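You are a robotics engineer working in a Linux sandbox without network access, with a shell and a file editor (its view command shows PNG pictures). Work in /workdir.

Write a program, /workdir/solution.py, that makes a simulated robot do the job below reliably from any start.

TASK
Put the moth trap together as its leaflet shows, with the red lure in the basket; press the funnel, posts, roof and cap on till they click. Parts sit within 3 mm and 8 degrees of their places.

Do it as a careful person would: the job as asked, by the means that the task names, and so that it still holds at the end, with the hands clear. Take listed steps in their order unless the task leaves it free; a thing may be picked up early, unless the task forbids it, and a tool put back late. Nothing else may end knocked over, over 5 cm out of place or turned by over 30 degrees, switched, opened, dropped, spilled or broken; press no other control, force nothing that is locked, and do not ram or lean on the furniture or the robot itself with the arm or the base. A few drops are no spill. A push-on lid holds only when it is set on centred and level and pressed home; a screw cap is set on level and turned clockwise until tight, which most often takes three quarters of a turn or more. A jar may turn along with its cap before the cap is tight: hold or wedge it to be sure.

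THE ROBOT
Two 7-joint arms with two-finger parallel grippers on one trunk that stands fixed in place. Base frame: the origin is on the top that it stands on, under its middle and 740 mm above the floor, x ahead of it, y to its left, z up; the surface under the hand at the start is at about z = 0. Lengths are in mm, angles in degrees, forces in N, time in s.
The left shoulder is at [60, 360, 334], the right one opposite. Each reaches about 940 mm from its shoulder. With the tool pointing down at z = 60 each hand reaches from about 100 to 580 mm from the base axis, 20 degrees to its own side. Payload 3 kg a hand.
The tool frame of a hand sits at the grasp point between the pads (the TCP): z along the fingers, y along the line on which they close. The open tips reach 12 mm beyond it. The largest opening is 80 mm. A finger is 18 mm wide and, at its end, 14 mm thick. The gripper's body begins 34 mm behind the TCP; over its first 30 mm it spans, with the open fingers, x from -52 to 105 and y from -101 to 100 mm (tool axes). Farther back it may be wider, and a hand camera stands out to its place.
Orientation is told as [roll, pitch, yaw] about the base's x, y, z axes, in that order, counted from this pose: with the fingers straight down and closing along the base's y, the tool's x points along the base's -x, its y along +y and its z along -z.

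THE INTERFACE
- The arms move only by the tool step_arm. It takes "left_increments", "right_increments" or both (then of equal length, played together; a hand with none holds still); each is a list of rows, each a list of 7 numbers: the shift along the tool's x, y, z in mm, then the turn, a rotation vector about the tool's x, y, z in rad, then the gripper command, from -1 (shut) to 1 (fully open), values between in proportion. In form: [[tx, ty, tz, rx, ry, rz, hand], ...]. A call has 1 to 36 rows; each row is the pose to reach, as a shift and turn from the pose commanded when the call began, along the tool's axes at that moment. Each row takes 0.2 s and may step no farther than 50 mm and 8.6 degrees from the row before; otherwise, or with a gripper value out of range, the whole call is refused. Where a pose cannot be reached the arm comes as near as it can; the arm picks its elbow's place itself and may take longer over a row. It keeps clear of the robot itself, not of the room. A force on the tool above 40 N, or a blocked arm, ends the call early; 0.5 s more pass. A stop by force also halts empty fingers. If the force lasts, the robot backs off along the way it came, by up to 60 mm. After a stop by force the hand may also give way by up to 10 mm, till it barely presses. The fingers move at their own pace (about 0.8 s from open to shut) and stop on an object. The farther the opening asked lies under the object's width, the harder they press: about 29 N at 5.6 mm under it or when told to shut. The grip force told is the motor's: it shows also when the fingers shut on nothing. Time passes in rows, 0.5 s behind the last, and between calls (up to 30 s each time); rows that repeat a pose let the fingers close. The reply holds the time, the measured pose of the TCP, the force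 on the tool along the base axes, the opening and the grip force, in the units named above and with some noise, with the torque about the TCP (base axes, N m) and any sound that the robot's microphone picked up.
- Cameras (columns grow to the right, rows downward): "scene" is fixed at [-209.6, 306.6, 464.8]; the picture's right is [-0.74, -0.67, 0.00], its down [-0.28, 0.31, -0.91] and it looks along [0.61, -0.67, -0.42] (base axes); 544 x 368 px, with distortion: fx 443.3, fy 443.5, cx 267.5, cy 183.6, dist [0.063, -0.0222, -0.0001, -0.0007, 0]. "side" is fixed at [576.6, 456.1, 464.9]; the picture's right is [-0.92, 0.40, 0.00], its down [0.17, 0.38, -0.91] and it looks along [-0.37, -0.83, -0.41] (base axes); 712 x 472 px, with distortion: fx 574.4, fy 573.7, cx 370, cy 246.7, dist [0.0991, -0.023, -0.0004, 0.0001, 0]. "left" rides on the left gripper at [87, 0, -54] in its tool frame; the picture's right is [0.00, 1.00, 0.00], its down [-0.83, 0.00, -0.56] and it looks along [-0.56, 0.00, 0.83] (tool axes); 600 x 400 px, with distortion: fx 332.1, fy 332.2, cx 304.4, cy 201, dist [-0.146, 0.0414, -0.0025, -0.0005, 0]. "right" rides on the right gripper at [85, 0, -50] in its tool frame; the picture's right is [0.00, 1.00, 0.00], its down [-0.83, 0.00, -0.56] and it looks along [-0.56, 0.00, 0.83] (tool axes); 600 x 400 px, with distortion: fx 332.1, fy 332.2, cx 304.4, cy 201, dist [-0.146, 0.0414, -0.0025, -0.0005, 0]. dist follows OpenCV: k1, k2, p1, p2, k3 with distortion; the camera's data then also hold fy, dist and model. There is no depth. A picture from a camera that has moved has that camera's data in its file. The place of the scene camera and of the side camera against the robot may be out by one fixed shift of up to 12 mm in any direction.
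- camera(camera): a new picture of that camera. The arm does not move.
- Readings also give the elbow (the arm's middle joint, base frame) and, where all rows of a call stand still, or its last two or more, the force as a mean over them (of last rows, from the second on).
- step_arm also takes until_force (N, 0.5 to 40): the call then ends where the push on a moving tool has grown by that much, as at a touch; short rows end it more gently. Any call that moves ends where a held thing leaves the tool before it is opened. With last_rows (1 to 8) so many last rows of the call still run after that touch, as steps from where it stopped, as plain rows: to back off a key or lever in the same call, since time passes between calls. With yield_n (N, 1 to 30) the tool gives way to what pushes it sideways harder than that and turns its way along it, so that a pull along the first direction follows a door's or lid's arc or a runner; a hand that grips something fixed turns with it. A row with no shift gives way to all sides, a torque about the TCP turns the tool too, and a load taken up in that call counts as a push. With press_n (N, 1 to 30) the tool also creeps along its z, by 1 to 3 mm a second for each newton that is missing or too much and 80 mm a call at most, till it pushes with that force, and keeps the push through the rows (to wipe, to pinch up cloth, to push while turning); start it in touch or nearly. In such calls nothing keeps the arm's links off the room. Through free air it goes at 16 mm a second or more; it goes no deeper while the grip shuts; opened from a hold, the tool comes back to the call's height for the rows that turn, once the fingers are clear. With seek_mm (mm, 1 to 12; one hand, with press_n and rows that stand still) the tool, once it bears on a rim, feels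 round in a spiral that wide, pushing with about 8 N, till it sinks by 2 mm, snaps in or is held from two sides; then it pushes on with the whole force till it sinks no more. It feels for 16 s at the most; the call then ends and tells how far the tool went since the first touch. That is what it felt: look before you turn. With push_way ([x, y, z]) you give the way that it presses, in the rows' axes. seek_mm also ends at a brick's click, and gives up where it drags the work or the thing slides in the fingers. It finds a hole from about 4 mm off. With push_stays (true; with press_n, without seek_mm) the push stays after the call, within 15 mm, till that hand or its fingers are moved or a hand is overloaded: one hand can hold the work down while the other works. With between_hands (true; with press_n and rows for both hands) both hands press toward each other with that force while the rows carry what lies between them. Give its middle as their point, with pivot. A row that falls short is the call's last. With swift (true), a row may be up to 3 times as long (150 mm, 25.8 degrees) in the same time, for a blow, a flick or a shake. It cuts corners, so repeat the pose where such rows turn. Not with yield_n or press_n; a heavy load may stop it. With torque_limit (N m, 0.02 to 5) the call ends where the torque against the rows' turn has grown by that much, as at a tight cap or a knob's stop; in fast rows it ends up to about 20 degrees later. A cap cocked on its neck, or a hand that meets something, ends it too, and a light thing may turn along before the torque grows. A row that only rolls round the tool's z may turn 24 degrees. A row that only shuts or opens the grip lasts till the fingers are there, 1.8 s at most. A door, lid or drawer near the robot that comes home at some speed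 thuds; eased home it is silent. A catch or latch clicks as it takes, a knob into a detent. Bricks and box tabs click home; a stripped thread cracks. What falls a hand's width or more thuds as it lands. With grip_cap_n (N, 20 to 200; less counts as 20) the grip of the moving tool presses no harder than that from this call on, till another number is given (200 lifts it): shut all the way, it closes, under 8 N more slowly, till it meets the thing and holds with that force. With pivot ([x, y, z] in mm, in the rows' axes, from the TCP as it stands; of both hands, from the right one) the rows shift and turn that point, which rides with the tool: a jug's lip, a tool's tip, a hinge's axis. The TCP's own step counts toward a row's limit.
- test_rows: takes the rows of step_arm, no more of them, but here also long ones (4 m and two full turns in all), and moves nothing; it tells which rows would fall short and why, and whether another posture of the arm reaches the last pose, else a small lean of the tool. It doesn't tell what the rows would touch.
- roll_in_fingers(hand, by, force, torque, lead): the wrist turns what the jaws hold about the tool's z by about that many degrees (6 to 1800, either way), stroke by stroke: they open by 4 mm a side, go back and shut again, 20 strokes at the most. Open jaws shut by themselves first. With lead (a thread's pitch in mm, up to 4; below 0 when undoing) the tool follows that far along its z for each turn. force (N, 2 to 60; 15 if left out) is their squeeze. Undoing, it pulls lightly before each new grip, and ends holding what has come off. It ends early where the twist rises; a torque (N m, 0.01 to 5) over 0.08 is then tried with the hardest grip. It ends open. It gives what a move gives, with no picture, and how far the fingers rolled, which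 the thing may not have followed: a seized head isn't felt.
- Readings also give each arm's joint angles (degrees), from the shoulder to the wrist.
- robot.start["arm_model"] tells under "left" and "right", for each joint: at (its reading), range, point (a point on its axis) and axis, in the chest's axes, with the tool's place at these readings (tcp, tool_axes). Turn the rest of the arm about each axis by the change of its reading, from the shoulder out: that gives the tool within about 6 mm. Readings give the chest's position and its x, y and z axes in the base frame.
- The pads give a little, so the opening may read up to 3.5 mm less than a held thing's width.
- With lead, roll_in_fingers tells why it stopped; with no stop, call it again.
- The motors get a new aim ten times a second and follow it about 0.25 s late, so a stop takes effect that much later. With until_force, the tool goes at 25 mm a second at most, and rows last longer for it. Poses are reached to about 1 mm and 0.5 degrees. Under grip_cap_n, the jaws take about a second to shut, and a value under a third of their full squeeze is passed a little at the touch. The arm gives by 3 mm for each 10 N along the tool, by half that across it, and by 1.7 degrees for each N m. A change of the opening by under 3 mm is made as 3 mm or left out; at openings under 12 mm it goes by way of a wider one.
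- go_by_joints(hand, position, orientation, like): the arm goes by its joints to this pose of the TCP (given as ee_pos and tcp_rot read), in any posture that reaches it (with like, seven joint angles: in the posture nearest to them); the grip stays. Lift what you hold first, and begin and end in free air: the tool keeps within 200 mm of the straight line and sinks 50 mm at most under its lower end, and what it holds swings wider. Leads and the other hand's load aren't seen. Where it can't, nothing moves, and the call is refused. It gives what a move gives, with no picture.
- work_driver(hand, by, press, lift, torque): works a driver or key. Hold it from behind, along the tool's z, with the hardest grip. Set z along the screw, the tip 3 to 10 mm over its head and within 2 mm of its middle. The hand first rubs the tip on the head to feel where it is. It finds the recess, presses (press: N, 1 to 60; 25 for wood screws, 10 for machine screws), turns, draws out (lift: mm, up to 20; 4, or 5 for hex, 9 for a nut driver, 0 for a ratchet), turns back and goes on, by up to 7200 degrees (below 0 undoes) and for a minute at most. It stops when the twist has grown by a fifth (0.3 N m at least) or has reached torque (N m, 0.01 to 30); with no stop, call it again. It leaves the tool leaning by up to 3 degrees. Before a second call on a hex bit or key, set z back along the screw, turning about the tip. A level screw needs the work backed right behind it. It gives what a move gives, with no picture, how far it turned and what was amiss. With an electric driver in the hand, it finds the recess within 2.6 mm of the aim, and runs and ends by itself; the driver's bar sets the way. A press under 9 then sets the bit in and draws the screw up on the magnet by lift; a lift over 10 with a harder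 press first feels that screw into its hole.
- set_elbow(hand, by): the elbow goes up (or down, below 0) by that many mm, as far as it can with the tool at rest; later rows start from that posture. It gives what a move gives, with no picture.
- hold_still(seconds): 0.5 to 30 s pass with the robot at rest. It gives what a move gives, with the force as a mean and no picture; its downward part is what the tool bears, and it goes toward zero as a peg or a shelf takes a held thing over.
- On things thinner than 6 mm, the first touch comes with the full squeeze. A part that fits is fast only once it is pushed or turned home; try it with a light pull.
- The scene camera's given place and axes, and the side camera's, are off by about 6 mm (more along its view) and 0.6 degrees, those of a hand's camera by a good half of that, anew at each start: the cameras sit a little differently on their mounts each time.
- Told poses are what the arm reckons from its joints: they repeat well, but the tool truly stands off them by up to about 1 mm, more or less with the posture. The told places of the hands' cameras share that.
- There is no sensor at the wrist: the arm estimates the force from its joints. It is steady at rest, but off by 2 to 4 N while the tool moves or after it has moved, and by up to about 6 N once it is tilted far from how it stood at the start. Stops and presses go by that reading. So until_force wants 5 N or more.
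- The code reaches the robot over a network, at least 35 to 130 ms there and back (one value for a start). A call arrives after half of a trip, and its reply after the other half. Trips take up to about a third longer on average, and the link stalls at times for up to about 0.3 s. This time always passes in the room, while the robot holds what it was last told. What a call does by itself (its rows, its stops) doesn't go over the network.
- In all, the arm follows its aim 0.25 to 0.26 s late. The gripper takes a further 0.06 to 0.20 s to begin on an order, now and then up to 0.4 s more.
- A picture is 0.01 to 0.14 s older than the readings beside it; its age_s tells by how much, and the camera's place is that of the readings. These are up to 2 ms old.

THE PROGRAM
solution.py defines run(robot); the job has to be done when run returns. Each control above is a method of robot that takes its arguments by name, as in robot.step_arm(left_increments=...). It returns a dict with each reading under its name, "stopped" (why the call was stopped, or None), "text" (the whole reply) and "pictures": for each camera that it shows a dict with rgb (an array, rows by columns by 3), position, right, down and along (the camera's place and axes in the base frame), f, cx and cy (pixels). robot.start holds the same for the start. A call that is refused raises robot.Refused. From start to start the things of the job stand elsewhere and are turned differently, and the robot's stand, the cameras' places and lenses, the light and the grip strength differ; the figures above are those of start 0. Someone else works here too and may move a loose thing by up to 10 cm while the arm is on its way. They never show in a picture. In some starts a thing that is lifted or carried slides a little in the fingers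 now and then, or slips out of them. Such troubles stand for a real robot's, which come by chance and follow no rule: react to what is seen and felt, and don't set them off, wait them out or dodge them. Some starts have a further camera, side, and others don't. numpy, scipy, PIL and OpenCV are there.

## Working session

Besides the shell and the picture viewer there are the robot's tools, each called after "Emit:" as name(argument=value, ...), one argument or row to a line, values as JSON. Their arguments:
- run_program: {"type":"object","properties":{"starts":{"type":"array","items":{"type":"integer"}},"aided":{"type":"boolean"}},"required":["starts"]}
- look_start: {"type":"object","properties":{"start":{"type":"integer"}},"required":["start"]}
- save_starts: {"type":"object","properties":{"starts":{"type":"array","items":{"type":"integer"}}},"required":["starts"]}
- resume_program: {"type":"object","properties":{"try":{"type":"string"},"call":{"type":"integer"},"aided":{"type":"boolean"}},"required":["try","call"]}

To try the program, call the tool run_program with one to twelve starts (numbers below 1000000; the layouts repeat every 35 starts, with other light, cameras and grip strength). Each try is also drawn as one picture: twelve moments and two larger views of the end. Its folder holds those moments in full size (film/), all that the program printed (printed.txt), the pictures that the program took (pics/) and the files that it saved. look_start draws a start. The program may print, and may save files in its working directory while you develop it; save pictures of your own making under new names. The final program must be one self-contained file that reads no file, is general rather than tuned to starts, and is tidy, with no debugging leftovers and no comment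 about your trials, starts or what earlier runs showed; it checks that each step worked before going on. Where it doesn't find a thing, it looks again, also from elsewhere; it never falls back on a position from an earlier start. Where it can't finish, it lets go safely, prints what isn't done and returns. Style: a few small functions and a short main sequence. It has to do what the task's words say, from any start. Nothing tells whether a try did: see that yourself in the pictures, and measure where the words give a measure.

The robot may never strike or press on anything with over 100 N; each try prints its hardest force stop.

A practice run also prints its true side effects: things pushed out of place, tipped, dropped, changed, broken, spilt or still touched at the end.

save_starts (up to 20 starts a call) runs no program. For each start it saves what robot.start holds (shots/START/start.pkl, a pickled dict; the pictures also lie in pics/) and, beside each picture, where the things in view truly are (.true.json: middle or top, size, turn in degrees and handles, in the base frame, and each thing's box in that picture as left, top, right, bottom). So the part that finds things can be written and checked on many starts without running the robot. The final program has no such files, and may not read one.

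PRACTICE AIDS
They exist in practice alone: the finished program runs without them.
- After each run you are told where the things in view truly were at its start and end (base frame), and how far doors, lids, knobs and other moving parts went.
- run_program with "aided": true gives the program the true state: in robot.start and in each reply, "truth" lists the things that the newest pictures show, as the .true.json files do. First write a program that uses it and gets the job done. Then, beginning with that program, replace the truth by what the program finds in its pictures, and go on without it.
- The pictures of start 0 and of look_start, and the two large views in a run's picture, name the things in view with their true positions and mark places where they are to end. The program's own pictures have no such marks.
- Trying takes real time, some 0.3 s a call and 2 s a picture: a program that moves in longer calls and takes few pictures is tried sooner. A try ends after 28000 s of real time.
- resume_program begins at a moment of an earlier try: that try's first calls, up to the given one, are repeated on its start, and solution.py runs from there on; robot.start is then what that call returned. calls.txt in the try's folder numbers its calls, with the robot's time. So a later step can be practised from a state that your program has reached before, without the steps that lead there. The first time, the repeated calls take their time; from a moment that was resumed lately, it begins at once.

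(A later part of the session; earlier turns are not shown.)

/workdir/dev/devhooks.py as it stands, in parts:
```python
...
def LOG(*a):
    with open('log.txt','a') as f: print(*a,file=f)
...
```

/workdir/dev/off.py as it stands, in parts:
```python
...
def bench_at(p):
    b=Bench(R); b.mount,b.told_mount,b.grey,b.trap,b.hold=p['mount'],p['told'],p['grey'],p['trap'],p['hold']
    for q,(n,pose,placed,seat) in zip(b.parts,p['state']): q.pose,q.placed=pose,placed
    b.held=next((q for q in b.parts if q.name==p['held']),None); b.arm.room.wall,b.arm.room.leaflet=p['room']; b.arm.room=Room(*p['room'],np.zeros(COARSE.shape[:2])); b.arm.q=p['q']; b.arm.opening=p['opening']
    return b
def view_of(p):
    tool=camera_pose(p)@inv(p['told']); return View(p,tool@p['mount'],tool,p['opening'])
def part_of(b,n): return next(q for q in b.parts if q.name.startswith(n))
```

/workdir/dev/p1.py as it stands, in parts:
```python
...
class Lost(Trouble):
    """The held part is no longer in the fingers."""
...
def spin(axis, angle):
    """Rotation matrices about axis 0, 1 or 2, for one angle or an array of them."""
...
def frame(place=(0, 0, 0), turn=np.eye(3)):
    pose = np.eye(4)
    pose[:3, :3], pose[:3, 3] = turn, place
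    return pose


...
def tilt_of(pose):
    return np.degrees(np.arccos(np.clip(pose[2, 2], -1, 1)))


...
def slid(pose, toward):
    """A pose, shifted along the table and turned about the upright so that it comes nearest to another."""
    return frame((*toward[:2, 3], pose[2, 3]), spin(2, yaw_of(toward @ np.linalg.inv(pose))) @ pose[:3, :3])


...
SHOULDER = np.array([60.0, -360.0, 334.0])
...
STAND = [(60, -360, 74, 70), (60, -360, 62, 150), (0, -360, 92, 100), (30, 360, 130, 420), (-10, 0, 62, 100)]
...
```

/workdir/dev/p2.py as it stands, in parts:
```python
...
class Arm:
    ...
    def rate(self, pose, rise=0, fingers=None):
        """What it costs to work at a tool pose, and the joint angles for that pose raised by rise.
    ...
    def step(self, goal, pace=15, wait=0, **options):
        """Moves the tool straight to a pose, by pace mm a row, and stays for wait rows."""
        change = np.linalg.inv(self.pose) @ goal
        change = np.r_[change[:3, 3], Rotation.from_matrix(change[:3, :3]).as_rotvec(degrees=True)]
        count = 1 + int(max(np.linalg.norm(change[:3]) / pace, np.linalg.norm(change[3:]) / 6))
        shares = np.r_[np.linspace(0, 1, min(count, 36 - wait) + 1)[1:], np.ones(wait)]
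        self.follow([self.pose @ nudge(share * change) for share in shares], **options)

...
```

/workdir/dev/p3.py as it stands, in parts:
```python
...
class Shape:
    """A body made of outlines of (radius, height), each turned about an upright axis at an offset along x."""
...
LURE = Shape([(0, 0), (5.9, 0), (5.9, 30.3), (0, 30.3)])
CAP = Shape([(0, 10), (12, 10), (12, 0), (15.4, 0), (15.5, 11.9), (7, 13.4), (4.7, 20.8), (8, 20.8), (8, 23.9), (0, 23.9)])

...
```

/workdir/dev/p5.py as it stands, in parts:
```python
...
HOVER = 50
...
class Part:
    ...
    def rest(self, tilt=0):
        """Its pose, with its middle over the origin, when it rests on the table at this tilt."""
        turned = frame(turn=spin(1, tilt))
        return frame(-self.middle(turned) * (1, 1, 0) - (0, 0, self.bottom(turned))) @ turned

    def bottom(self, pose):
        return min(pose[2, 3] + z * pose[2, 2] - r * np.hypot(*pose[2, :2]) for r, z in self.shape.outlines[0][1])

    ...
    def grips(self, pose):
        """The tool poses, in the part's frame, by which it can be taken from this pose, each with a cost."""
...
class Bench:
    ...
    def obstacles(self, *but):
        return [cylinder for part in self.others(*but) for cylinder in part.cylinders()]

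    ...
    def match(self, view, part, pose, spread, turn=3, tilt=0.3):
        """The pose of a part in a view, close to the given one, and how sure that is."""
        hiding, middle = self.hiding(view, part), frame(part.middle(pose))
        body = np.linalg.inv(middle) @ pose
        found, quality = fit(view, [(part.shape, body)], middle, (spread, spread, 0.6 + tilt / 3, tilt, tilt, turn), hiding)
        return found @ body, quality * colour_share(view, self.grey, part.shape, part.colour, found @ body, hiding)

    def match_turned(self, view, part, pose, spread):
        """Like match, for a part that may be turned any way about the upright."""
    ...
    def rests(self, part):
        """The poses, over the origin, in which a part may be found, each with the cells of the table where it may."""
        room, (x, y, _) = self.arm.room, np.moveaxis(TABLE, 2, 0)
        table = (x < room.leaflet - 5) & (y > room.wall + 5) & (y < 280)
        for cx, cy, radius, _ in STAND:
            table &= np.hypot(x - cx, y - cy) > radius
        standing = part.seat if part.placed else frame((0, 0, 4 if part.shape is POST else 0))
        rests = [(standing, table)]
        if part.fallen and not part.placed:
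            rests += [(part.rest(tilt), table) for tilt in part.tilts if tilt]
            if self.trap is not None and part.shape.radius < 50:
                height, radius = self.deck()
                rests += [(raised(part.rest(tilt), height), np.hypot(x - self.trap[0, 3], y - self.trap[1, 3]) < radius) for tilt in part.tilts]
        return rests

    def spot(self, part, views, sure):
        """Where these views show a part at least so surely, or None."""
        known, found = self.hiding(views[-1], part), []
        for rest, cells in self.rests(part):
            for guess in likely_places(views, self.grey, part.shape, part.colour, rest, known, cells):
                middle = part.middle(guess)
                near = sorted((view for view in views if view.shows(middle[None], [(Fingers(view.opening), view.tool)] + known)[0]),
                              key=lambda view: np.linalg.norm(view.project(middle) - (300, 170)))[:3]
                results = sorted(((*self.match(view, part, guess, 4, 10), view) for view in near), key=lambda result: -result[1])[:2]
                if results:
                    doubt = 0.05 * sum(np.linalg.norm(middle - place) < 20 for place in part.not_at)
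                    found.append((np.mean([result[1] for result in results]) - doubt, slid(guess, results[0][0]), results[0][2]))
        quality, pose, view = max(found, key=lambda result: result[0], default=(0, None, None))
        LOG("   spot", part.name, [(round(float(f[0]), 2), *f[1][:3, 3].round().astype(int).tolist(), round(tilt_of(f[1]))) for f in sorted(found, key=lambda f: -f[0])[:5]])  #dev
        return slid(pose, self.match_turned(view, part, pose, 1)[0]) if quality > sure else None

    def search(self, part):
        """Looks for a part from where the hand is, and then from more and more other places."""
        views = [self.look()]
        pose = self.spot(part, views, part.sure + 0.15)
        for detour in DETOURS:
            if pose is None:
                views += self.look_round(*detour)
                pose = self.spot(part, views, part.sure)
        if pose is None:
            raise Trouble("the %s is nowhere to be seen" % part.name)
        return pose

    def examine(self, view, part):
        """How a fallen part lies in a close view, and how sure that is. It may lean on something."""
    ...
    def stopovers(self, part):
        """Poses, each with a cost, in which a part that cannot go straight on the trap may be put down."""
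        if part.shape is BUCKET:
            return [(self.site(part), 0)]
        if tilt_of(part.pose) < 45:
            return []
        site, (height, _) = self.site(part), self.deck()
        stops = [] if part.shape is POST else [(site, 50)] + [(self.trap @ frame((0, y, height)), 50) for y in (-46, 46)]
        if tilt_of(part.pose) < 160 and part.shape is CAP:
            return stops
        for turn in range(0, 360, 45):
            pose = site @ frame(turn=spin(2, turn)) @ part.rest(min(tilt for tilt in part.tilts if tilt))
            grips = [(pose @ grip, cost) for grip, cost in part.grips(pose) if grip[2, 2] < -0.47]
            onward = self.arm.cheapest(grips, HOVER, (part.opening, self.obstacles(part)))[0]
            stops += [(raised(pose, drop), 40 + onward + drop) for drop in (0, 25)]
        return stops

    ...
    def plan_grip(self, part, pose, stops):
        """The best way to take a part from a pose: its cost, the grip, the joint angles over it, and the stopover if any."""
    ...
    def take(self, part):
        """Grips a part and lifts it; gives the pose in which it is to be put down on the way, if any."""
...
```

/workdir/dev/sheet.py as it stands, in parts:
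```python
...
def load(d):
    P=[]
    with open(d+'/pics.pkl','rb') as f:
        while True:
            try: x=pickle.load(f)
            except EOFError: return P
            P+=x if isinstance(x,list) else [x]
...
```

```bash
cd /workdir && sed -n 331,620p dev/p5.py; cat dev/devhooks.py; cat dev/off.py dev/lib.py; cat dev/t14.py dev/t15.py
```

```text
            pose = site @ frame(turn=spin(2, turn)) @ part.rest(min(tilt for tilt in part.tilts if tilt))
            grips = [(pose @ grip, cost) for grip, cost in part.grips(pose) if grip[2, 2] < -0.47]
            onward = self.arm.cheapest(grips, HOVER, (part.opening, self.obstacles(part)))[0]
            stops += [(raised(pose, drop), 40 + onward + drop) for drop in (0, 25)]
        return stops

    def plan_stop(self, part, hold, stops):
        """What it costs to put a part so held down at the best of these stopovers, and its pose there."""
        poses = [(stop @ frame(turn=spin(2, turn)), cost) for stop, cost in stops for turn in ALL_ROUND]
        poses = [(pose, cost) for pose, cost in poses if level_jaws(pose @ np.linalg.inv(hold)) and (pose @ np.linalg.inv(hold))[2, 2] < 0.15]
        cost, index, _ = self.arm.cheapest([(pose @ np.linalg.inv(hold), cost) for pose, cost in poses], HOVER, (part.opening, self.obstacles(part)))
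        return cost, None if index is None else poses[index][0]

    def plan_turn(self, part, hold):
        """What it costs to put a part so held on the trap, and the turn against the trap that is best for it."""
        if self.trap is None or hold[2, 2] > -0.3:
            return np.inf, None
        turns, low = [frame(turn=spin(2, turn)) for turn in ((0, 180) if part.shape is ROOF else ALL_ROUND)], part.low(hold)
        goals = [(part.over_seat(self.trap, low) @ turn @ np.linalg.inv(hold), 0) for turn in turns]
        cost, index, _ = self.arm.cheapest(goals, part.rim - low + 40)
        return cost, None if index is None else turns[index]

    def plan_grip(self, part, pose, stops):
        """The best way to take a part from a pose: its cost, the grip, the joint angles over it, and the stopover if any."""
        fingers = (part.opening, self.obstacles(part))
        picks = [(*self.arm.rate(pose @ grip, HOVER, fingers), grip, extra) for grip, extra in part.grips(pose)]
        best, onward = (np.inf, None, None, None), {}
        for cost, q, grip, extra in sorted(picks, key=lambda pick: pick[0] + pick[3]):
            if cost + extra + 3 >= best[0]:
                break
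            kind, hold = tuple(grip[:3, :3].round(2).flat if part.shape in (ROOF, FUNNEL) else grip[2].round(2)), np.linalg.inv(grip)
            if kind not in onward:
                direct = self.plan_turn(part, hold)[0] if hold[2, 2] < -0.47 else np.inf
                onward[kind] = min((direct, None), self.plan_stop(part, hold, [stop for stop in stops if stop[1] < direct]), key=lambda way: way[0])
            if cost + extra + onward[kind][0] < best[0]:
                best = (cost + extra + onward[kind][0], grip, q, onward[kind][1])
        LOG("   plan", np.round(best[0]), *([] if best[1] is None else (six(best[1] @ frame(turn=DOWN)), best[2].round(), best[3] is not None and ("stop", best[3][:3, 3], round(tilt_of(best[3]))))))  #dev
        return best

    # ------------------------------------------------------------ handling

    def reach_round(self, part):
        """Brings the open fingers round a part; gives the pose in which it is to be put down on the way, if any."""
        self.arm.open_to(part.opening)
        for _ in range(8):
            if part.pose is None:
                part.pose = self.search(part)
            poses, stops = [part.pose], self.stopovers(part)
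            if lying(part.pose) and part.shape in (POST, LURE):
                poses.append(part.pose @ frame((0, 0, part.shape.height), spin(1, 180)))
            _, grip, q, stop, part.pose = min(((*self.plan_grip(part, pose, stops), pose) for pose in poses), key=lambda plan: plan[0])
            if grip is None:
                part.not_at.append(part.middle(part.pose))
                part.pose = None
            elif self.arm.travel(q) and self.close_in(part, grip):
                return stop
            else:
                self.arm.shunned.append(q)
        raise Trouble("the fingers do not get round the " + part.name)

    def close_in(self, part, grip):
        """Lowers the open fingers round a part, looking on the way; False if it is not where it was thought to be."""
        arm = self.arm
        for height, leeway in ((18, 15), (0, 3)):
            planned, view = part.pose @ grip, self.look()
            if height and part.fallen:
                pose, quality = self.examine(view, part)
            else:
                pose, quality = self.match_turned(view, part, part.pose, 4) if height else self.match(view, part, part.pose, 1, 1)
                pose = slid(part.pose, pose)
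            LOG("   close", part.name, round(float(quality), 2), six(np.linalg.inv(part.pose) @ pose))  #dev
            goal = raised(pose @ grip, height)
            if quality < part.sure:
                part.not_at.append(part.middle(part.pose))
                pose = None
            elif np.linalg.norm((pose @ grip - planned)[:3, 3]) < leeway and (goal[:3, :3] * planned[:3, :3]).sum() > 2.9:
                arm.step(goal, pace=5 if height else 3, until_force=10)
            part.pose = pose
            if pose is None or arm.miss(goal) > 2.5:
                self.rise(planned)
                return False
        return True

    def take(self, part):
        """Grips a part and lifts it; gives the pose in which it is to be put down on the way, if any."""
        arm, stop = self.arm, self.reach_round(part)
        arm.open_to(0)
        arm.heard, arm.shunned = "", []
        if abs(arm.opening - part.width) > 3.5:
            raise Lost("the fingers missed the " + part.name)
        view = self.look()
        pose, quality = self.match(view, part, part.pose, 1, 2, tilt=2 if part.fallen else 0.3)
        LOG("   gripped", round(float(quality), 2), six(np.linalg.inv(part.pose) @ pose))  #dev
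        self.held = part
        self.carry(np.linalg.inv(view.tool) @ pose)
        arm.step(raised(arm.pose, HOVER), pace=8, wait=1)
        return stop

    def rise(self, over):
        """Takes the hand straight up until it hovers over a pose."""
        height = over[2, 3] + HOVER - self.arm.pose[2, 3]
        if height > 3:
            self.arm.step(raised(self.arm.pose, height), pace=10)

    def let_go(self, part):
        """Opens the fingers and takes them up off a part."""
        if self.held:
            part.pose = self.arm.pose @ self.hold
        self.held, self.arm.load = None, []
        self.arm.open_to(part.opening)
        self.rise(self.arm.pose)

    def set_down(self, part, pose):
        """Puts the held part down at a pose, turned about its own axis as suits the arm, and sees how it stands."""
        arm, (_, pose) = self.arm, self.plan_stop(part, self.hold, [(pose, 0)])
        if pose is None:
            raise Trouble("there is no room to put the %s down" % part.name)
        arm.approach([(pose @ np.linalg.inv(self.hold), 0)], HOVER, (part.opening, self.obstacles()))
        self.see_held(self.look())
        arm.step(raised(pose @ np.linalg.inv(self.hold), 12), pace=8, until_force=10)
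        arm.step(raised(pose @ np.linalg.inv(self.hold), -2), pace=2, until_force=5)
        self.let_go(part)
        seen, quality = self.match(self.look(), part, pose, 4)
        LOG("   set down", round(float(quality), 2), six(np.linalg.inv(pose) @ seen))  #dev
        part.pose = slid(pose, seen) if quality > part.sure else None
        part.fallen = part.fallen or part.pose is None

    def stand_bucket(self, bucket):
        """Moves the bucket if there is no room to build where it is; tells whether it stands well."""
        if bucket.pose is None:
            bucket.pose = self.search(bucket)
        site = self.site(bucket)
        LOG("site", site[:2, 3], "spare here", round(self.spare[0]), "best", round(self.spare.max()))  #dev
        if lying(bucket.pose) or np.linalg.norm((site - bucket.pose)[:2, 3]) > 12:
            self.set_down(bucket, self.take(bucket))
            return False
        bucket.placed = True
        self.set_trap(bucket.pose)
        return True

    def find_trap(self):
        """Looks for the trap after it has been moved."""
        top = [part for part in self.built() if part.shape.radius > 50][-1]
        pose = self.search(top)
        self.set_trap(pose if pose[:2, 0] @ self.trap[:2, 0] > 0 else pose @ frame(turn=spin(2, 180)))

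    def bring(self, part):
        """Carries the held part over its place; gives the turn against the trap in which it is to go on."""
        for _ in range(4):
            _, turn = self.plan_turn(part, self.hold)
            if turn is None:
                raise Trouble("the arm does not reach the trap with the " + part.name)
            goal = part.over_seat(self.trap, part.rim + 40) @ turn @ np.linalg.inv(self.hold)
            self.arm.approach([(goal @ frame((-max(0, part.shape.radius - 20), 0, 0)), 0)])
            view = self.look()
            self.see_held(view)
            if self.see_trap(view, 4) is not None:
                return turn
            self.find_trap()
        raise Trouble("the trap is not to be made out")

    def insert(self, part):
        """Lowers the held part onto its place, feels for the hole if it meets the rim, and pushes it in."""
        arm, turn = self.arm, self.bring(part)
        seen = self.trap

        def goal(foot):
            return frame(part.over_seat(seen, foot)[:3, 3], (self.trap @ turn)[:3, :3]) @ np.linalg.inv(self.hold)

        arm.step(goal(part.rim + 22))
        for _ in range(6):
            for gap in (12, 5):
                arm.step(goal(part.rim + gap), pace=6)
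                view = self.look()
                self.see_held(view)
                fresh = self.see_trap(view, 2 if gap > 5 else 1)
                seen = seen if fresh is None else fresh
            LOG("   off", six(np.linalg.inv(goal(part.rim + 5)) @ arm.pose))  #dev
            low = part.low(self.hold)
            arm.step(goal(low - 3), pace=2, until_force=6)
            LOG("   foot", self.foot(), "tight", part.tight)  #dev
            if self.foot() > max(part.tight, low) + 3:
                arm.press(9, seek_mm=3)
                LOG("   sought", self.foot())  #dev
            if self.foot() < max(part.tight, low) + 3 and self.push_in(part):
                return
            arm.step(raised(arm.pose, part.rim + 12 - self.foot()), pace=6)
        raise Trouble("the %s does not go in" % part.name)

    def foot(self):
        return (self.arm.pose @ self.hold)[2, 3]

    def push_in(self, part):
        """Presses the held part down; tells whether it has gone in."""
        for force in () if part.shape in (FUNNEL, LURE) else (15, 22, 30, 30, 30):
            before = self.foot()
            if self.arm.clicked():
                break
            self.arm.press(force)
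            LOG("   pressed", force, self.foot(), "seat", part.seat[2, 3])  #dev
            if before - self.foot() < 0.5 and force == 30 or not part.clicks and self.foot() < part.seat[2, 3] + 2:
                break
        return self.foot() < part.rim - 3

    def press_on_top(self, part, height):
        """Presses a part that sits at a height over its seat down with the fingertips."""
        arm, wide = self.arm, part.shape is FUNNEL
        arm.open_to(80 if wide else 8 if part.shape is ROOF else 0)
        yaws = [yaw + skew for yaw in (0, 180) for skew in (-30, 0, 30)] if wide else ALL_ROUND
        goals = [tool_pose((0, 0, (29.9 if wide else part.shape.height) + 12), yaw) for yaw in yaws]
        index = arm.approach([(part.pose @ goal, 0) for goal in goals], HOVER)
        if self.see_trap(self.look(), 2) is None:
            return
        arm.step(raised(part.pose @ goals[index], height + 8), pace=6, until_force=8)
        arm.step(raised(part.pose @ goals[index], -3), pace=2, until_force=6)
        for force in (12, 20, 27, 32, 32):
            if not arm.clicked():
                arm.press(force)
        self.rise(arm.pose)

    def mount_part(self, part):
        """Takes a part a step nearer to its seat: fetches it and puts it on, or presses it. Tells whether it is home."""
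        if part.pose is None or np.linalg.norm((part.pose - self.trap @ part.seat)[:2, 3]) > 10:
            stop = self.take(part)
            if stop is not None:
                self.set_down(part, stop)
                return False
            self.insert(part)
            self.let_go(part)
        height = self.height_over_seat(part)
        if height is None:
            part.pose, part.fallen = None, True
        elif height < 2.5 and (self.arm.clicked() or not part.clicks):
            return True
        else:
            self.press_on_top(part, max(height, 0))
        return False

    def persist(self, step, part):
        """Repeats a step until it tells that it has worked, also after the part got out of the fingers."""
        for _ in range(9):
            try:
                if step(part):
                    return
            except Lost as why:
                print("Again, as", why)
                self.let_go(part)
                part.fallen = True
                if self.trap is None or np.linalg.norm((part.pose - self.trap @ part.seat)[:2, 3]) > 10:
                    part.pose = None
        raise Trouble("the %s does not get home" % part.name)

    def stand_back(self):
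        """Puts down what is still held and takes the hand away."""
        try:
            if self.held:
                self.set_down(self.held, self.held.pose)
        except Lost:
            self.let_go(self.held)
        self.arm.approach([(tool_pose(*outlook), 0) for outlook in OUTLOOKS])


def colour_share(view, grey, shape, colour, pose, hiding):
    """How much of a body at this pose has its colour in the view, where seven tenths count as all."""
    if colour == "white":
        colour = "neutral"
    points = np.random.default_rng(0).uniform((-1, -1, 0), 1, (3000, 3)) * (shape.radius, shape.radius, shape.height)
    points = carry(pose, points[shape.holds(points)][:150])
    pixels = np.int32(view.project(points[view.shows(points, [(Fingers(view.opening), view.tool), *hiding])]))
    return min(1, likeness(view, grey, colour)[pixels[:, 1], pixels[:, 0]].sum() / (0.7 * len(pixels) + 1))


def run(robot):
    bench = Bench(robot)
    WATCH(bench)  #dev
    left = list(bench.parts)
    try:
        park_left_arm(robot)
        bench.survey()
        while left:
            LOG("=====", left[0].name)  #dev
            bench.persist(bench.mount_part if bench.built() else bench.stand_bucket, left[0])
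            left.pop(0)
        print("The trap is together.")
    except Trouble as why:
        print("Not done, as %s. Still to go on: %s." % (why, ", ".join(part.name for part in left)))
    try:
        bench.stand_back()
    except Trouble as why:
        print("Not clear of the work:", why)


import pickle, sys, time
np.set_printoptions(suppress=True,precision=1,linewidth=200)
NPIC=[0]; T0=time.time()
def six(T): return np.r_[T[:3,3],np.degrees(Rotation.from_matrix(T[:3,:3]).as_rotvec())]
def callers(n):
    f=sys._getframe(n); names=[]
    while f and len(names)<3 and f.f_code.co_name!='<module>':
        if f.f_code.co_name[0]!='<': names.append(f.f_code.co_name)
        f=f.f_back
    return '<'.join(names)
def TRACE(arm,r):
    ex=[l for l in r['text'].split('\n') if not l.startswith(('clock','left','right_','right joints','chest','truth','head','stops so far'))]
    ex=['TOUCH' if 'changed by as much' in l else l[:150] for l in ex]
    LOG('  %6.1f'%r['clock'],callers(3),arm.pose[:3,3].round(1),np.array(r['right_tcp_rot']).round(1),'F',np.array(r['right_contact_force']),'o',arm.opening,'g',r['right_grip_force'],arm.q.round().astype(int),*ex)
def LOG(*a):
    with open('log.txt','a') as f: print(*a,file=f)
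TNAME={'bucket':'trap bucket','funnel':'trap funnel','roof':'trap roof','basket':'lure basket','red lure':'red lure','first post':'roof post','second post':'roof post','cap':'basket cap'}
def WATCH(bench):
    real=bench.robot
    class Proxy:
        def __getattr__(self,k): return getattr(real,k)
        def camera(self,camera):
            r=real.camera(camera=camera); p=r['pictures'][camera]; arm=bench.arm
            state=[(q.name,q.pose,q.placed,q.seat) for q in bench.parts]
            with open('pics.pkl','ab') as f: pickle.dump(dict(p,tag=callers(3),tool=arm.pose.copy(),truth=r.get('truth'),opening=arm.opening,q=arm.q,mount=bench.mount,told=bench.told_mount,grey=bench.grey,state=state,held=bench.held and bench.held.name,hold=bench.hold,trap=bench.trap,room=(arm.room.wall,arm.room.leaflet)),f)
            note=[]
            for q in bench.parts:
                pose=camera_pose(p)@np.linalg.inv(bench.told_mount)@bench.hold if q is bench.held else q.pose
                ts=[t for t in r.get('truth') or [] if t['name']==TNAME[q.name]]
                if pose is None or not ts: continue
                c=carry(pose,(0,0,q.shape.height/2+.4)); t=min(ts,key=lambda t:np.linalg.norm(c-t['centre'])); d=np.array(t['centre'])-c
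                if q is bench.held or (np.linalg.norm(d)>6 or t['tilt']>1) and (len(ts)>1 or q.shape is not POST): note.append('%s%s d=%s tilt %s/%.0f'%('HELD ' if q is bench.held else '',q.name,d@arm.pose[:3,:3] if q is bench.held else d,t['tilt'],tilt_of(pose)))
            LOG('     pic',NPIC[0],'t%.0f'%(time.time()-T0),*note); NPIC[0]+=1
            return r
    bench.robot=Proxy()
# rebuild a Bench from a logged picture
from lib import *
import lib,pickle
lib.TRACE=lambda *a:None
class R: start=pickle.load(open('/workdir/shots/0/start.pkl','rb'))
def bench_at(p):
    b=Bench(R); b.mount,b.told_mount,b.grey,b.trap,b.hold=p['mount'],p['told'],p['grey'],p['trap'],p['hold']
    for q,(n,pose,placed,seat) in zip(b.parts,p['state']): q.pose,q.placed=pose,placed
    b.held=next((q for q in b.parts if q.name==p['held']),None); b.arm.room.wall,b.arm.room.leaflet=p['room']; b.arm.room=Room(*p['room'],np.zeros(COARSE.shape[:2])); b.arm.q=p['q']; b.arm.opening=p['opening']
    return b
def view_of(p):
    tool=camera_pose(p)@inv(p['told']); return View(p,tool@p['mount'],tool,p['opening'])
def part_of(b,n): return next(q for q in b.parts if q.name.startswith(n))
# offline access to the final-style parts
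import sys,glob,time; sys.path.insert(0,'/workdir/dev')
from sheet import sheet,load
import os
LOG=print
for _f in ('p1','p2','p3','p4','p5'):
    if os.path.exists('/workdir/dev/%s.py'%_f): exec(compile(open('/workdir/dev/%s.py'%_f).read(),_f,'exec'))
np.set_printoptions(suppress=True,precision=2,linewidth=170)
inv=np.linalg.inv
SH={'trap bucket':BUCKET,'trap funnel':FUNNEL,'trap roof':ROOF,'lure basket':BASKET,'red lure':LURE,'roof post':POST,'basket cap':CAP}
def tpose(t): return frame([*t['centre'][:2],np.mean(t['foot_top_z'])-SH[t['name']].height/2-.4*(t['name']!='roof post')],spin(2,t['yaw']))
def six(T): return np.r_[T[:3,3],np.degrees(Rotation.from_matrix(T[:3,:3]).as_rotvec())]
def getmount(P):
    for p in P:
        if 'tool' not in p: p['tool']=tool_pose(p['ee'],*p['rpy'][::-1])
        p.setdefault('opening',80)
    M=np.array([inv(p['tool'])@camera_pose(p) for p in P]); return frame(np.median(M[:,:3,3],0),Rotation.from_matrix(M[:,:3,:3]).mean().as_matrix())
def mkview(p,M,C=np.eye(4)):
    tool=camera_pose(p)@inv(M); return View(p,tool@C@M,tool,p['opening'])
def fingercal(p,M,sp=(3,3,3,.15,.15,.15)):
    v=mkview(p,M); T,q=fit(v,[(Fingers(p['opening']),np.eye(4))],v.tool,sp,None); return inv(T)@v.tool,q
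def overlay(v,bodies,size=400,pad=.6):
    U=[]
    for s,T in bodies:
        P=carry(T,s.edges(carry(inv(T),v.eye[:3,3]))[0]); U.append(v.project(P[v.shows(P,[(Fingers(v.opening),v.tool)]+bodies if isinstance(s,Shape) else [])]))
    u=np.concatenate(U)
    if len(u)<2: u=np.array([[0,0],[600,400.]])
    c=(u.min(0)+u.max(0))/2; k=size/2/max(20,(u.max(0)-u.min(0)).max()*pad); h=size/2
    im=cv2.warpAffine(v.picture['rgb'][:,:,::-1],np.array([[-k,0,h+k*c[0]],[0,-k,h+k*c[1]]]),(size,size),flags=cv2.INTER_CUBIC); im=np.clip(255*(im/max(1,im.max()))**.6,0,255).astype(np.uint8)
    for a in (h-k*(u-c)).round().astype(int): cv2.circle(im,tuple(map(int,a)),1,(255,0,0),-1)
    return im
from off import *
P=load('runs/013_start122'); p=P[27]; b=bench_at(p); v=view_of(p); q=part_of(b,'second')
T,s=b.match_turned(v,q,q.pose,4); print(s,six(inv(q.pose)@T)); ims=[overlay(v,[(POST,q.pose)],400,1.2),overlay(v,[(POST,T)],400,1.2)]
P=load('runs/013_start118')
for i in (58,60,61):
    p=P[i]; b=bench_at(p); v=view_of(p); q=part_of(b,'cap'); q.fallen=True; t0=time.time()
    T=b.spot(q,[v],.27); print([ (t['centre'],t['yaw'],t['tilt']) for t in p['truth'] if 'cap' in t['name']], q.middle(T), yaw_of(T), time.time()-t0)
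    q.pose=T; T,s=b.examine(v,q); print(q.middle(T),yaw_of(T),time.time()-t0); ims.append(overlay(v,[(CAP,T)]))
q.pose=T; t0=time.time(); st=b.stopovers(q); pl=b.plan_grip(q,T,st); print(time.time()-t0)
P=load('runs/011_start16'); print(len(P))
p=P[-1]; b=bench_at(p); q=part_of(b,'basket'); q.fallen=True; b.held=None
for i in range(len(P)-12,len(P)):
    p=P[i]; tr=[(t['centre'],t['tilt']) for t in p['truth'] if t['name']=='lure basket']
    if tr and tr[0][1]>50:
        v=view_of(p); T=b.spot(q,[v],.27); print(i,tr)
        if T is not None: ims.append(overlay(v,[(BASKET,T)]))
sheet(ims,'v/a.png',4,400,400)
from off import *
P=load('runs/013_start118')
p=P[60]; b=bench_at(p); v=view_of(p); q=part_of(b,'cap'); q.fallen=True
T=q.pose=frame((457.3,-269.4,0),spin(2,-118.4))@q.rest(122)
print(T, q.bottom(T))
for g,c in q.grips(T):
    tool=T@g; lo=postures(tool)
    print(round(180-tilt_of(g)), round(180-tilt_of(tool)), tool[:3,3], 'cam up' if tool[2,0]>0 else 'cam down', len(lo), b.arm.rate(tool,HOVER,(q.opening,b.obstacles(q)))[0], b.arm.why)
st=b.stopovers(q); print([s[0][:3,3] for s in st])
for g,c in q.grips(T):
    if (T@g)[2,0]>0: print(round(180-tilt_of(g)),[ (b.plan_stop(q,inv(g),[s])[0],b.arm.why) for s in st])
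```

```bash
cd /workdir && time python3 dev/t14.py; time python3 dev/t15.py
```

```text
0.0 [ -5.28 -10.06  -0.01  -0.03  -0.05  -0.02]
   spot cap [(0.32, 454, -273, 0, 0), (0.31, 457, -283, 24, 180), (0.27, 450, -282, 19, 122), (0.24, 456, -277, 16, 90), (0.17, 456, -288, 0, 0)]
[([457.0, -270.0, 13.0], -63.0, 122)] [ 454.03 -272.82   11.95] 0.5566281031800416 5.6932532787323
   examine [(0, 0.33), (0, 0.31), (90, 0.43), (122, 0.54), (180, 0.32)] lean 124 0.58
[ 456.51 -268.77   13.12] -116.52768585684134 7.817696571350098
   spot cap [(0.51, 452, -278, 19, 122), (0.34, 453, -275, 24, 180), (0.3, 449, -278, 16, 90), (0.26, 459, -269, 0, 0)]
[([457.0, -270.0, 13.0], -63.0, 122)] [ 457.18 -269.44   13.12] -118.33930847592045 6.8695149421691895
   examine [(122, 0.53), (0, 0.26), (90, 0.33), (122, 0.53), (180, 0.33)] lean 122 0.55
[ 457.32 -269.37   13.12] -118.48334599747693 9.394042253494263
   spot cap [(0.49, 453, -278, 19, 122), (0.29, 460, -273, 16, 90), (0.27, 453, -276, 24, 180), (0.23, 472, -263, 0, 0), (0.21, 466, -259, 19, 122)]
[([457.0, -270.0, 13.0], -63.0, 122)] [ 458.23 -269.13   13.12] -119.44543849915001 7.215030908584595
   examine [(122, 0.49), (0, 0.28), (90, 0.3), (122, 0.49), (180, 0.26)] lean 123 0.53
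[ 458.16 -269.18   13.12] -119.48028148033175 9.690316438674927
   plan inf
0.2207643985748291
47
   spot basket [(0.21, 368, -251, 12, 82), (0.19, 353, -277, 12, 82), (0.17, 368, -273, 12, 82), (0.17, 349, -243, 0, 0), (0.15, 339, -276, 12, 82)]
43 [([495.0, -90.0, 14.0], 84)]
   spot basket [(0.22, 367, -250, 12, 82), (0.18, 354, -277, 12, 82), (0.17, 348, -243, 0, 0), (0.17, 368, -272, 12, 82), (0.13, 329, -277, 0, 0)]
44 [([495.0, -90.0, 14.0], 84)]
   spot basket [(0.35, 503, -128, 161, 82), (0.32, 504, -139, 161, 82), (0.28, 500, -200, 12, 82), (0.28, 519, -29, 43, 180), (0.28, 526, 161, 43, 180)]
45 [([495.0, -90.0, 14.0], 84)]
   spot basket [(0.36, 68, -278, 43, 180), (0.36, 37, -279, 12, 82), (0.33, 34, -472, 0, 0), (0.32, 461, -81, 150, 0), (0.32, -17, 71, 12, 82)]
46 [([495.0, -90.0, 14.0], 84)]
[[   0.25    0.88   -0.4   462.12]
 [   0.47   -0.48   -0.75 -260.49]
 [  -0.85    0.     -0.53   19.45]
 [   0.      0.      0.      1.  ]] -1.7763568394002505e-15
180 58 [ 460.91 -262.72   17.86] cam down 25 inf (np.float64(-49.18384009798307), np.float64(0.4760194181256092))
168 46 [ 460.91 -262.72   17.86] cam down 30 inf (np.float64(-28.88689835971766), np.float64(0.48940388720190825))
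156 34 [ 460.91 -262.72   17.86] cam down 31 inf (np.float64(-17.090244934460202), np.float64(0.48221557439655477))
144 22 [ 460.91 -262.72   17.86] cam down 37 inf (np.float64(-9.018185968662953), np.float64(0.41341568696664854))
132 10 [ 460.91 -262.72   17.86] cam down 40 81.6287140083343 (np.float64(-2.7876171942093677), np.float64(0.30051701281191645))
120 2 [ 460.91 -262.72   17.86] cam up 84 55.64227182459264 (np.float64(2.545837961910749), np.float64(0.21239796439860154))
108 14 [ 460.91 -262.72   17.86] cam up 143 38.08825639164367 (np.float64(6.749081916617559), np.float64(0.17428000737786328))
96 26 [ 458.62 -266.95   17.04] cam up 213 28.63877037085847 (np.float64(11.316427226454053), np.float64(0.12000939208292602))
84 38 [ 458.06 -267.99   17.9 ] cam up 204 29.777407183674068 (np.float64(13.651421315102645), np.float64(0.3041015544746165))
72 50 [ 457.43 -269.16   17.77] cam up 220 33.86039934055295 (np.float64(10.617084932764193), np.float64(0.4103294371237132))
180 58 [ 460.91 -262.72   17.86] cam up 49 inf (np.float64(-40.70223036932425), np.float64(0.4760194181256092))
72 50 [ 457.43 -269.16   17.77] cam down 216 inf (np.float64(-35.593482543796036), np.float64(0.41032943712371356))
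84 38 [ 458.06 -267.99   17.9 ] cam down 204 inf (np.float64(-13.959068295705322), np.float64(0.3041015544746167))
96 26 [ 458.62 -266.95   17.04] cam down 221 42.89779916690156 (np.float64(7.0325255877606025), np.float64(0.12000939208292598))
108 14 [ 460.91 -262.72   17.86] cam down 161 37.595563129393526 (np.float64(6.749081916617456), np.float64(0.22065100395891457))
120 2 [ 460.91 -262.72   17.86] cam down 94 44.45600777882768 (np.float64(2.545837961910749), np.float64(0.22508751790584972))
132 10 [ 460.91 -262.72   17.86] cam up 59 69.8069182076977 (np.float64(-2.7876171942094707), np.float64(0.3005170128119161))
144 22 [ 460.91 -262.72   17.86] cam up 60 inf (np.float64(-9.018185968662852), np.float64(0.4135532715437641))
156 34 [ 460.91 -262.72   17.86] cam up 55 inf (np.float64(-17.0902449344601), np.float64(0.48221557439655455))
168 46 [ 460.91 -262.72   17.86] cam up 54 inf (np.float64(-28.88689835971766), np.float64(0.48940388720190825))
[array([ 414., -269.,    0.]), array([ 331.6 , -152.73,  149.8 ]), array([282.56, -74.89, 149.8 ])]
120 [(inf, (np.float64(-28.88689835971766), np.float64(0.48940388720190825))), (inf, (np.float64(-28.88689835971766), np.float64(0.48940388720190825))), (inf, (np.float64(-28.88689835971766), np.float64(0.48940388720190825)))]
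108 [(inf, (np.float64(-28.88689835971766), np.float64(0.48940388720190825))), (inf, (np.float64(-28.88689835971766), np.float64(0.48940388720190825))), (inf, (np.float64(-28.88689835971766), np.float64(0.48940388720190825)))]
96 [(inf, (np.float64(-109.07501909007145), np.float64(0.4950098770156495))), (np.float64(89.59935355161579), (np.float64(-33.08555996930574), np.float64(0.11336665310748997))), (np.float64(93.90816449621856), (np.float64(-20.804456784808462), np.float64(0.3811105828114352)))]
84 [(inf, (np.float64(-96.40350934646435), np.float64(0.4619154266991742))), (np.float64(67.39251275127846), (np.float64(-18.776852058072862), np.float64(0.30490923632933836))), (np.float64(66.80972322988254), (np.float64(-8.96619128468695), np.float64(0.20246093122052436)))]
72 [(inf, (np.float64(-79.56465394880391), np.float64(0.44869206401059886))), (np.float64(62.25733670787953), (np.float64(-8.258023385729075), np.float64(0.32787543518106205))), (np.float64(63.9264336542946), (np.float64(0.2026761022791277), np.float64(0.2957155479010912)))]
180 [(inf, (np.float64(0.2026761022791277), np.float64(0.2957155479010912))), (inf, (np.float64(0.2026761022791277), np.float64(0.2957155479010912))), (inf, (np.float64(0.2026761022791277), np.float64(0.2957155479010912)))]
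132 [(inf, (np.float64(0.2026761022791277), np.float64(0.2957155479010912))), (inf, (np.float64(0.2026761022791277), np.float64(0.2957155479010912))), (inf, (np.float64(0.2026761022791277), np.float64(0.2957155479010912)))]
144 [(inf, (np.float64(0.2026761022791277), np.float64(0.2957155479010912))), (inf, (np.float64(0.2026761022791277), np.float64(0.2957155479010912))), (inf, (np.float64(0.2026761022791277), np.float64(0.2957155479010912)))]
156 [(inf, (np.float64(0.2026761022791277), np.float64(0.2957155479010912))), (inf, (np.float64(0.2026761022791277), np.float64(0.2957155479010912))), (inf, (np.float64(0.2026761022791277), np.float64(0.2957155479010912)))]
168 [(inf, (np.float64(0.2026761022791277), np.float64(0.2957155479010912))), (inf, (np.float64(0.2026761022791277), np.float64(0.2957155479010912))), (inf, (np.float64(0.2026761022791277), np.float64(0.2957155479010912)))]
real	0m50.438s
user	1m12.424s
sys	0m0.278s

real	0m2.189s
user	0m2.285s
sys	0m0.102s
```

```bash
cd /workdir && cat > dev/t16.py <<'E'
from off import *
P=load('runs/013_start118')
for i in (60,61):
    p=P[i]; b=bench_at(p); v=view_of(p); q=part_of(b,'cap'); q.fallen=True
    T=q.pose=frame((458.2,-269.2,0),spin(2,-119.4))@q.rest(122)
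    print(b.held, b.arm.opening, b.arm.q, b.arm.room.leaflet)
    st=b.stopovers(q); pl=b.plan_grip(q,T,st)
    for g,c in q.grips(T):
        print(round(180-tilt_of(g)), b.arm.rate(T@g,HOVER,(q.opening,b.obstacles(q)))[0], b.arm.why)
E
python3 dev/t16.py
```

```text
None 52.0 [ 10.8  12.1   1.3 154.6  -1.7  13.2 -17.2] 522.0
   plan 121.0 [ -3.8   -0.     9.25   0.   -72.     0.  ] [ -2.  14.   4. 152. 110.  43.  16.] ('stop', array([ 331.6 , -152.73,  149.8 ]), 0)
180 inf (np.float64(-49.18384009798296), np.float64(0.47398281635904504))
168 inf (np.float64(-30.096504023277944), np.float64(0.48812345549144603))
156 inf (np.float64(-18.098495904378407), np.float64(0.4829232145667816))
144 inf (np.float64(-9.610050876880626), np.float64(0.41710015227705194))
132 inf (np.float64(-3.2256844778681355), np.float64(0.3045283186086443))
120 57.54351404071524 (np.float64(2.2673765191205213), np.float64(0.21093449708109857))
108 41.49360273482475 (np.float64(6.629058989886435), np.float64(0.24925988720058528))
96 33.341478963339405 (np.float64(11.412442234772477), np.float64(0.2094276518678113))
84 29.308339348608843 (np.float64(13.899250421189613), np.float64(0.30433588305759796))
72 33.91905287344192 (np.float64(10.617084932764172), np.float64(0.4102983793938041))
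180 inf (np.float64(-42.07366258076305), np.float64(0.47398281635904504))
72 inf (np.float64(-35.59348254379626), np.float64(0.4102983793938043))
84 inf (np.float64(-13.959068295705372), np.float64(0.30433588305759796))
96 48.63491826520465 (np.float64(7.0325255877607304), np.float64(0.20942765186781137))
108 38.002801711804864 (np.float64(6.629058989886534), np.float64(0.22383161495721393))
120 45.35345708099223 (np.float64(2.267376519120724), np.float64(0.22387358721477543))
132 inf (np.float64(-3.2256844778680325), np.float64(0.30452831860864427))
144 inf (np.float64(-9.610050876880424), np.float64(0.4175823346657271))
156 inf (np.float64(-18.098495904378304), np.float64(0.482923214566782))
168 inf (np.float64(-30.09650402327784), np.float64(0.4881234554914461))
None 52.0 [ 10.6  18.    1.  154.1  -3.1   8.  -19. ] 522.0
   plan 122.0 [ -3.8   -0.     9.25   0.   -72.     0.  ] [ -2.  14.   4. 152. 110.  43.  16.] ('stop', array([ 331.6 , -152.73,  149.8 ]), 0)
180 inf (np.float64(-49.18384009798296), np.float64(0.47398281635904504))
168 inf (np.float64(-30.096504023277944), np.float64(0.48812345549144603))
156 inf (np.float64(-18.098495904378407), np.float64(0.4829232145667816))
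144 inf (np.float64(-9.610050876880626), np.float64(0.41710015227705194))
132 inf (np.float64(-3.2256844778681355), np.float64(0.3045283186086443))
120 57.76067921255636 (np.float64(2.2673765191205213), np.float64(0.21093449708109857))
108 41.37248633257071 (np.float64(6.629058989886435), np.float64(0.24925988720058528))
96 33.57176004144348 (np.float64(11.412442234772477), np.float64(0.2094276518678113))
84 29.545402083686948 (np.float64(13.899250421189613), np.float64(0.30433588305759796))
72 34.07253658560026 (np.float64(10.617084932764172), np.float64(0.4102983793938041))
180 inf (np.float64(-42.07366258076305), np.float64(0.47398281635904504))
72 inf (np.float64(-35.59348254379626), np.float64(0.4102983793938043))
84 inf (np.float64(-13.959068295705372), np.float64(0.30433588305759796))
96 48.843599343308725 (np.float64(7.0325255877607304), np.float64(0.20942765186781137))
108 37.698901711804865 (np.float64(6.629058989886534), np.float64(0.22383161495721393))
120 45.61190691099447 (np.float64(2.267376519120724), np.float64(0.22387358721477543))
132 inf (np.float64(-3.2256844778680325), np.float64(0.30452831860864427))
144 inf (np.float64(-9.610050876880424), np.float64(0.4175823346657271))
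156 inf (np.float64(-18.098495904378304), np.float64(0.482923214566782))
168 inf (np.float64(-30.09650402327784), np.float64(0.4881234554914461))
```

```bash
cd /workdir && cat > dev/t16.py <<'E'
from off import *
P=load('runs/013_start118')
p=P[61]; b=bench_at(p); v=view_of(p); q=part_of(b,'cap'); q.fallen=True
T=b.spot(q,[v],.27); q.pose=T; T,s=b.examine(v,q); q.pose=T; print(T, q.bottom(T), T[:3,:3]@T[:3,:3].T)
st=b.stopovers(q); pl=b.plan_grip(q,T,st)
for g,c in q.grips(T):
    print(round(180-tilt_of(g)), b.arm.rate(T@g,HOVER,(q.opening,b.obstacles(q)))[0], b.arm.why)
E
python3 dev/t16.py
```

```text
   spot cap [(0.49, 453, -278, 19, 122), (0.29, 460, -273, 16, 90), (0.27, 453, -276, 24, 180), (0.23, 472, -263, 0, 0), (0.21, 466, -259, 19, 122)]
   examine [(122, 0.49), (0, 0.28), (90, 0.3), (122, 0.49), (180, 0.26)] lean 123 0.53
[[  -0.26   -0.87    0.42  453.18]
 [  -0.46    0.49    0.74 -278.01]
 [  -0.85    0.     -0.53   19.45]
 [   0.      0.      0.      1.  ]] -1.7763568394002505e-15 [[ 1. -0.  0.]
 [-0.  1.  0.]
 [ 0.  0.  1.]]
   plan inf
180 inf (np.float64(-49.18384009798308), np.float64(0.44400301539918746))
168 inf (np.float64(-28.431350200740987), np.float64(0.3620985889504772))
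156 inf (np.float64(-6.7045764516625255), np.float64(0.27990375159365716))
144 28.496112247033995 (np.float64(15.046916879789393), np.float64(0.09611950830025727))
132 17.66966865221881 (np.float64(12.079711868359958), np.float64(0.2244362582435894))
120 21.999037831983486 (np.float64(7.304340451719792), np.float64(0.2430372216930912))
108 49.81745593636024 (np.float64(1.4726917448042691), np.float64(0.3257570447867688))
96 inf (np.float64(-7.64298360840454), np.float64(0.44173731293550256))
84 inf (np.float64(-17.992413617827133), np.float64(0.4924228744032125))
72 inf (np.float64(-30.70063467587135), np.float64(0.48754619319617426))
180 79.02097119872985 (np.float64(0.30596691986022506), np.float64(0.4440030153991886))
72 inf (np.float64(-35.593482543796), np.float64(0.48754619319617454))
84 inf (np.float64(-17.992413617827133), np.float64(0.49242287440321253))
96 inf (np.float64(-7.64298360840454), np.float64(0.44173731293550256))
108 59.686959880596724 (np.float64(1.4726917448043721), np.float64(0.3211265257765232))
120 37.71766261172064 (np.float64(7.304340451719792), np.float64(0.2136107987246659))
132 19.99504849190562 (np.float64(12.079711868360064), np.float64(0.21428163381634155))
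144 28.55988451855648 (np.float64(15.590099349043015), np.float64(0.0961195083002578))
156 26.28626653962965 (np.float64(17.682082116154994), np.float64(0.2799037515936578))
168 28.27011249515662 (np.float64(15.812246580202526), np.float64(0.3620985889504765))
```

```bash
cd /workdir && python3 - <<'E'
import re
def sub(f,a,b):
    s=open(f).read(); assert s.count(a)==1,(f,a,s.count(a)); open(f,'w').write(s.replace(a,b))
sub('dev/p5.py','''        if tilt_of(part.pose) < 160 and part.shape is CAP:
            return stops
        for turn in range(0, 360, 45):
            pose = site @ frame(turn=spin(2, turn)) @ part.rest(min(tilt for tilt in part.tilts if tilt))
            grips = [(pose @ grip, cost) for grip, cost in part.grips(pose) if grip[2, 2] < -0.47]
''','''        for turn in range(0, 360, 45):
            pose = site @ frame(turn=spin(2, turn)) @ part.rest(max(tilt for tilt in part.tilts if tilt < 160))
            grips = [(pose @ grip, cost + 100 * (grip[2, 2] > -0.47)) for grip, cost in part.grips(pose) if grip[2, 2] < -0.1]
''')
sub('dev/p5.py','''                pose, quality = self.match_turned(view, part, part.pose, 4) if height else self.match(view, part, part.pose, 1, 1)
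                pose = slid(part.pose, pose)
''','''                results = [self.match(view, part, part.pose, 1.2, 1)] + [self.match_turned(view, part, part.pose, 4)] * bool(height)
                pose, quality = max(results, key=lambda result: result[1])
                pose = slid(part.pose, pose)
''')
sub('dev/p5.py','''results = [self.match(view, part, part.pose, 1.2, 1)] + [self.match_turned(view, part, part.pose, 4)] * bool(height)''',
'''results = [self.match(view, part, part.pose, 1.2, 1)] + ([self.match_turned(view, part, part.pose, 4)] if height else [])''')
sub('dev/p3.py','CAP = Shape([(0, 10), (12, 10), (12, 0),','CAP = Shape([(0, 11), (11.7, 11), (11.7, 0),')
sub('dev/p5.py','''        table = (x < room.leaflet - 5) & (y > room.wall + 5) & (y < 280)
        for cx, cy, radius, _ in STAND:
            table &= np.hypot(x - cx, y - cy) > radius
''','''        table = (x > SHOULDER[0]) & (x < room.leaflet - 5) & (y > room.wall + 5) & (y < 280) & (np.hypot(x - SHOULDER[0], y - SHOULDER[1]) > 110)
''')
sub('dev/p5.py','''                    doubt = 0.05 * sum(np.linalg.norm(middle - place) < 20 for place in part.not_at)
''','''                    doubt = 0.05 * sum(np.linalg.norm(middle - place) < 20 for place in part.not_at) + 0.04 * (len(results) < 2)
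''')
E
cat >> dev/devhooks.py <<'E'
DROP=None
def DROPHOOK(bench):
    if not DROP or not bench.robot.start.get('truth'): return
    import zlib
    rng=np.random.default_rng(zlib.crc32(bench.robot.start['pictures']['right']['rgb'].tobytes()))
    name=DROP[rng.integers(len(DROP))]; done=[]; take=bench.take
    def dropping(part):
        stop=take(part)
        if part.name==name and not done:
            done.append(1); arm=bench.arm
            way=np.r_[(bench.trap if bench.trap is not None else frame((350,-200,0)))[:2,3]-arm.pose[:2,3],0]; way*=rng.uniform(10,45)/np.linalg.norm(way); way[2]=rng.uniform(40,130)
            LOG('DROP',name,way); g=(part.width+14)/40-1; k=rng.integers(2,5)
            rows=[[*(arm.pose[:3,:3].T@way*(i+1)/7),0,0,0,-1 if i<k else min(g,1)] for i in range(7)]
            arm.grip=min(g,1); arm.take(bench.robot.step_arm(right_increments=rows)); arm.step(arm.pose,wait=4)
            raise Lost('dropped for practice')
        return stop
    bench.take=dropping
E
sed -i 's/    bench.robot=Proxy()/    bench.robot=Proxy(); DROPHOOK(bench)/' dev/devhooks.py
cat > dev/build.sh <<'E'
cd /workdir; cat dev/p1.py dev/p2.py dev/p3.py dev/p4.py dev/p5.py dev/devhooks.py > solution.py; [ -n "$1" ] && echo "DROP=$1" >> solution.py; python3 -m py_compile solution.py
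E
sh dev/build.sh; python3 dev/t16.py | head -12
```

```text
   spot cap [(0.44, 453, -278, 19, 122), (0.25, 460, -273, 16, 90), (0.23, 452, -276, 24, 180), (0.19, 472, -263, 0, 0), (0.16, 466, -259, 19, 122)]
   examine [(122, 0.49), (0, 0.28), (90, 0.32), (122, 0.46), (180, 0.27)] lean 124 0.52
[[  -0.25   -0.88    0.41  453.14]
 [  -0.47    0.48    0.74 -277.97]
 [  -0.85    0.     -0.53   19.45]
 [   0.      0.      0.      1.  ]] -1.7763568394002505e-15 [[ 1.  0. -0.]
 [ 0.  1. -0.]
 [-0. -0.  1.]]
   plan 240.0 [  -0.      0.      3.   -164.44    0.     73.21] [-15.  13.  27. 157.  21.   5. 109.] ('stop', array([ 414.  , -258.87,   19.45]), 122)
180 inf (np.float64(-49.18384009798326), np.float64(0.44136939196177627))
168 inf (np.float64(-28.431350200741), np.float64(0.3601285605947625))
156 inf (np.float64(-6.704576451662476), np.float64(0.27902602375837765))
```

```bash
cd /workdir && sed -i 's/part.sure + 0.15)/part.sure + 0.12)/' dev/p5.py && sh dev/build.sh
```

```text
(no output)
```

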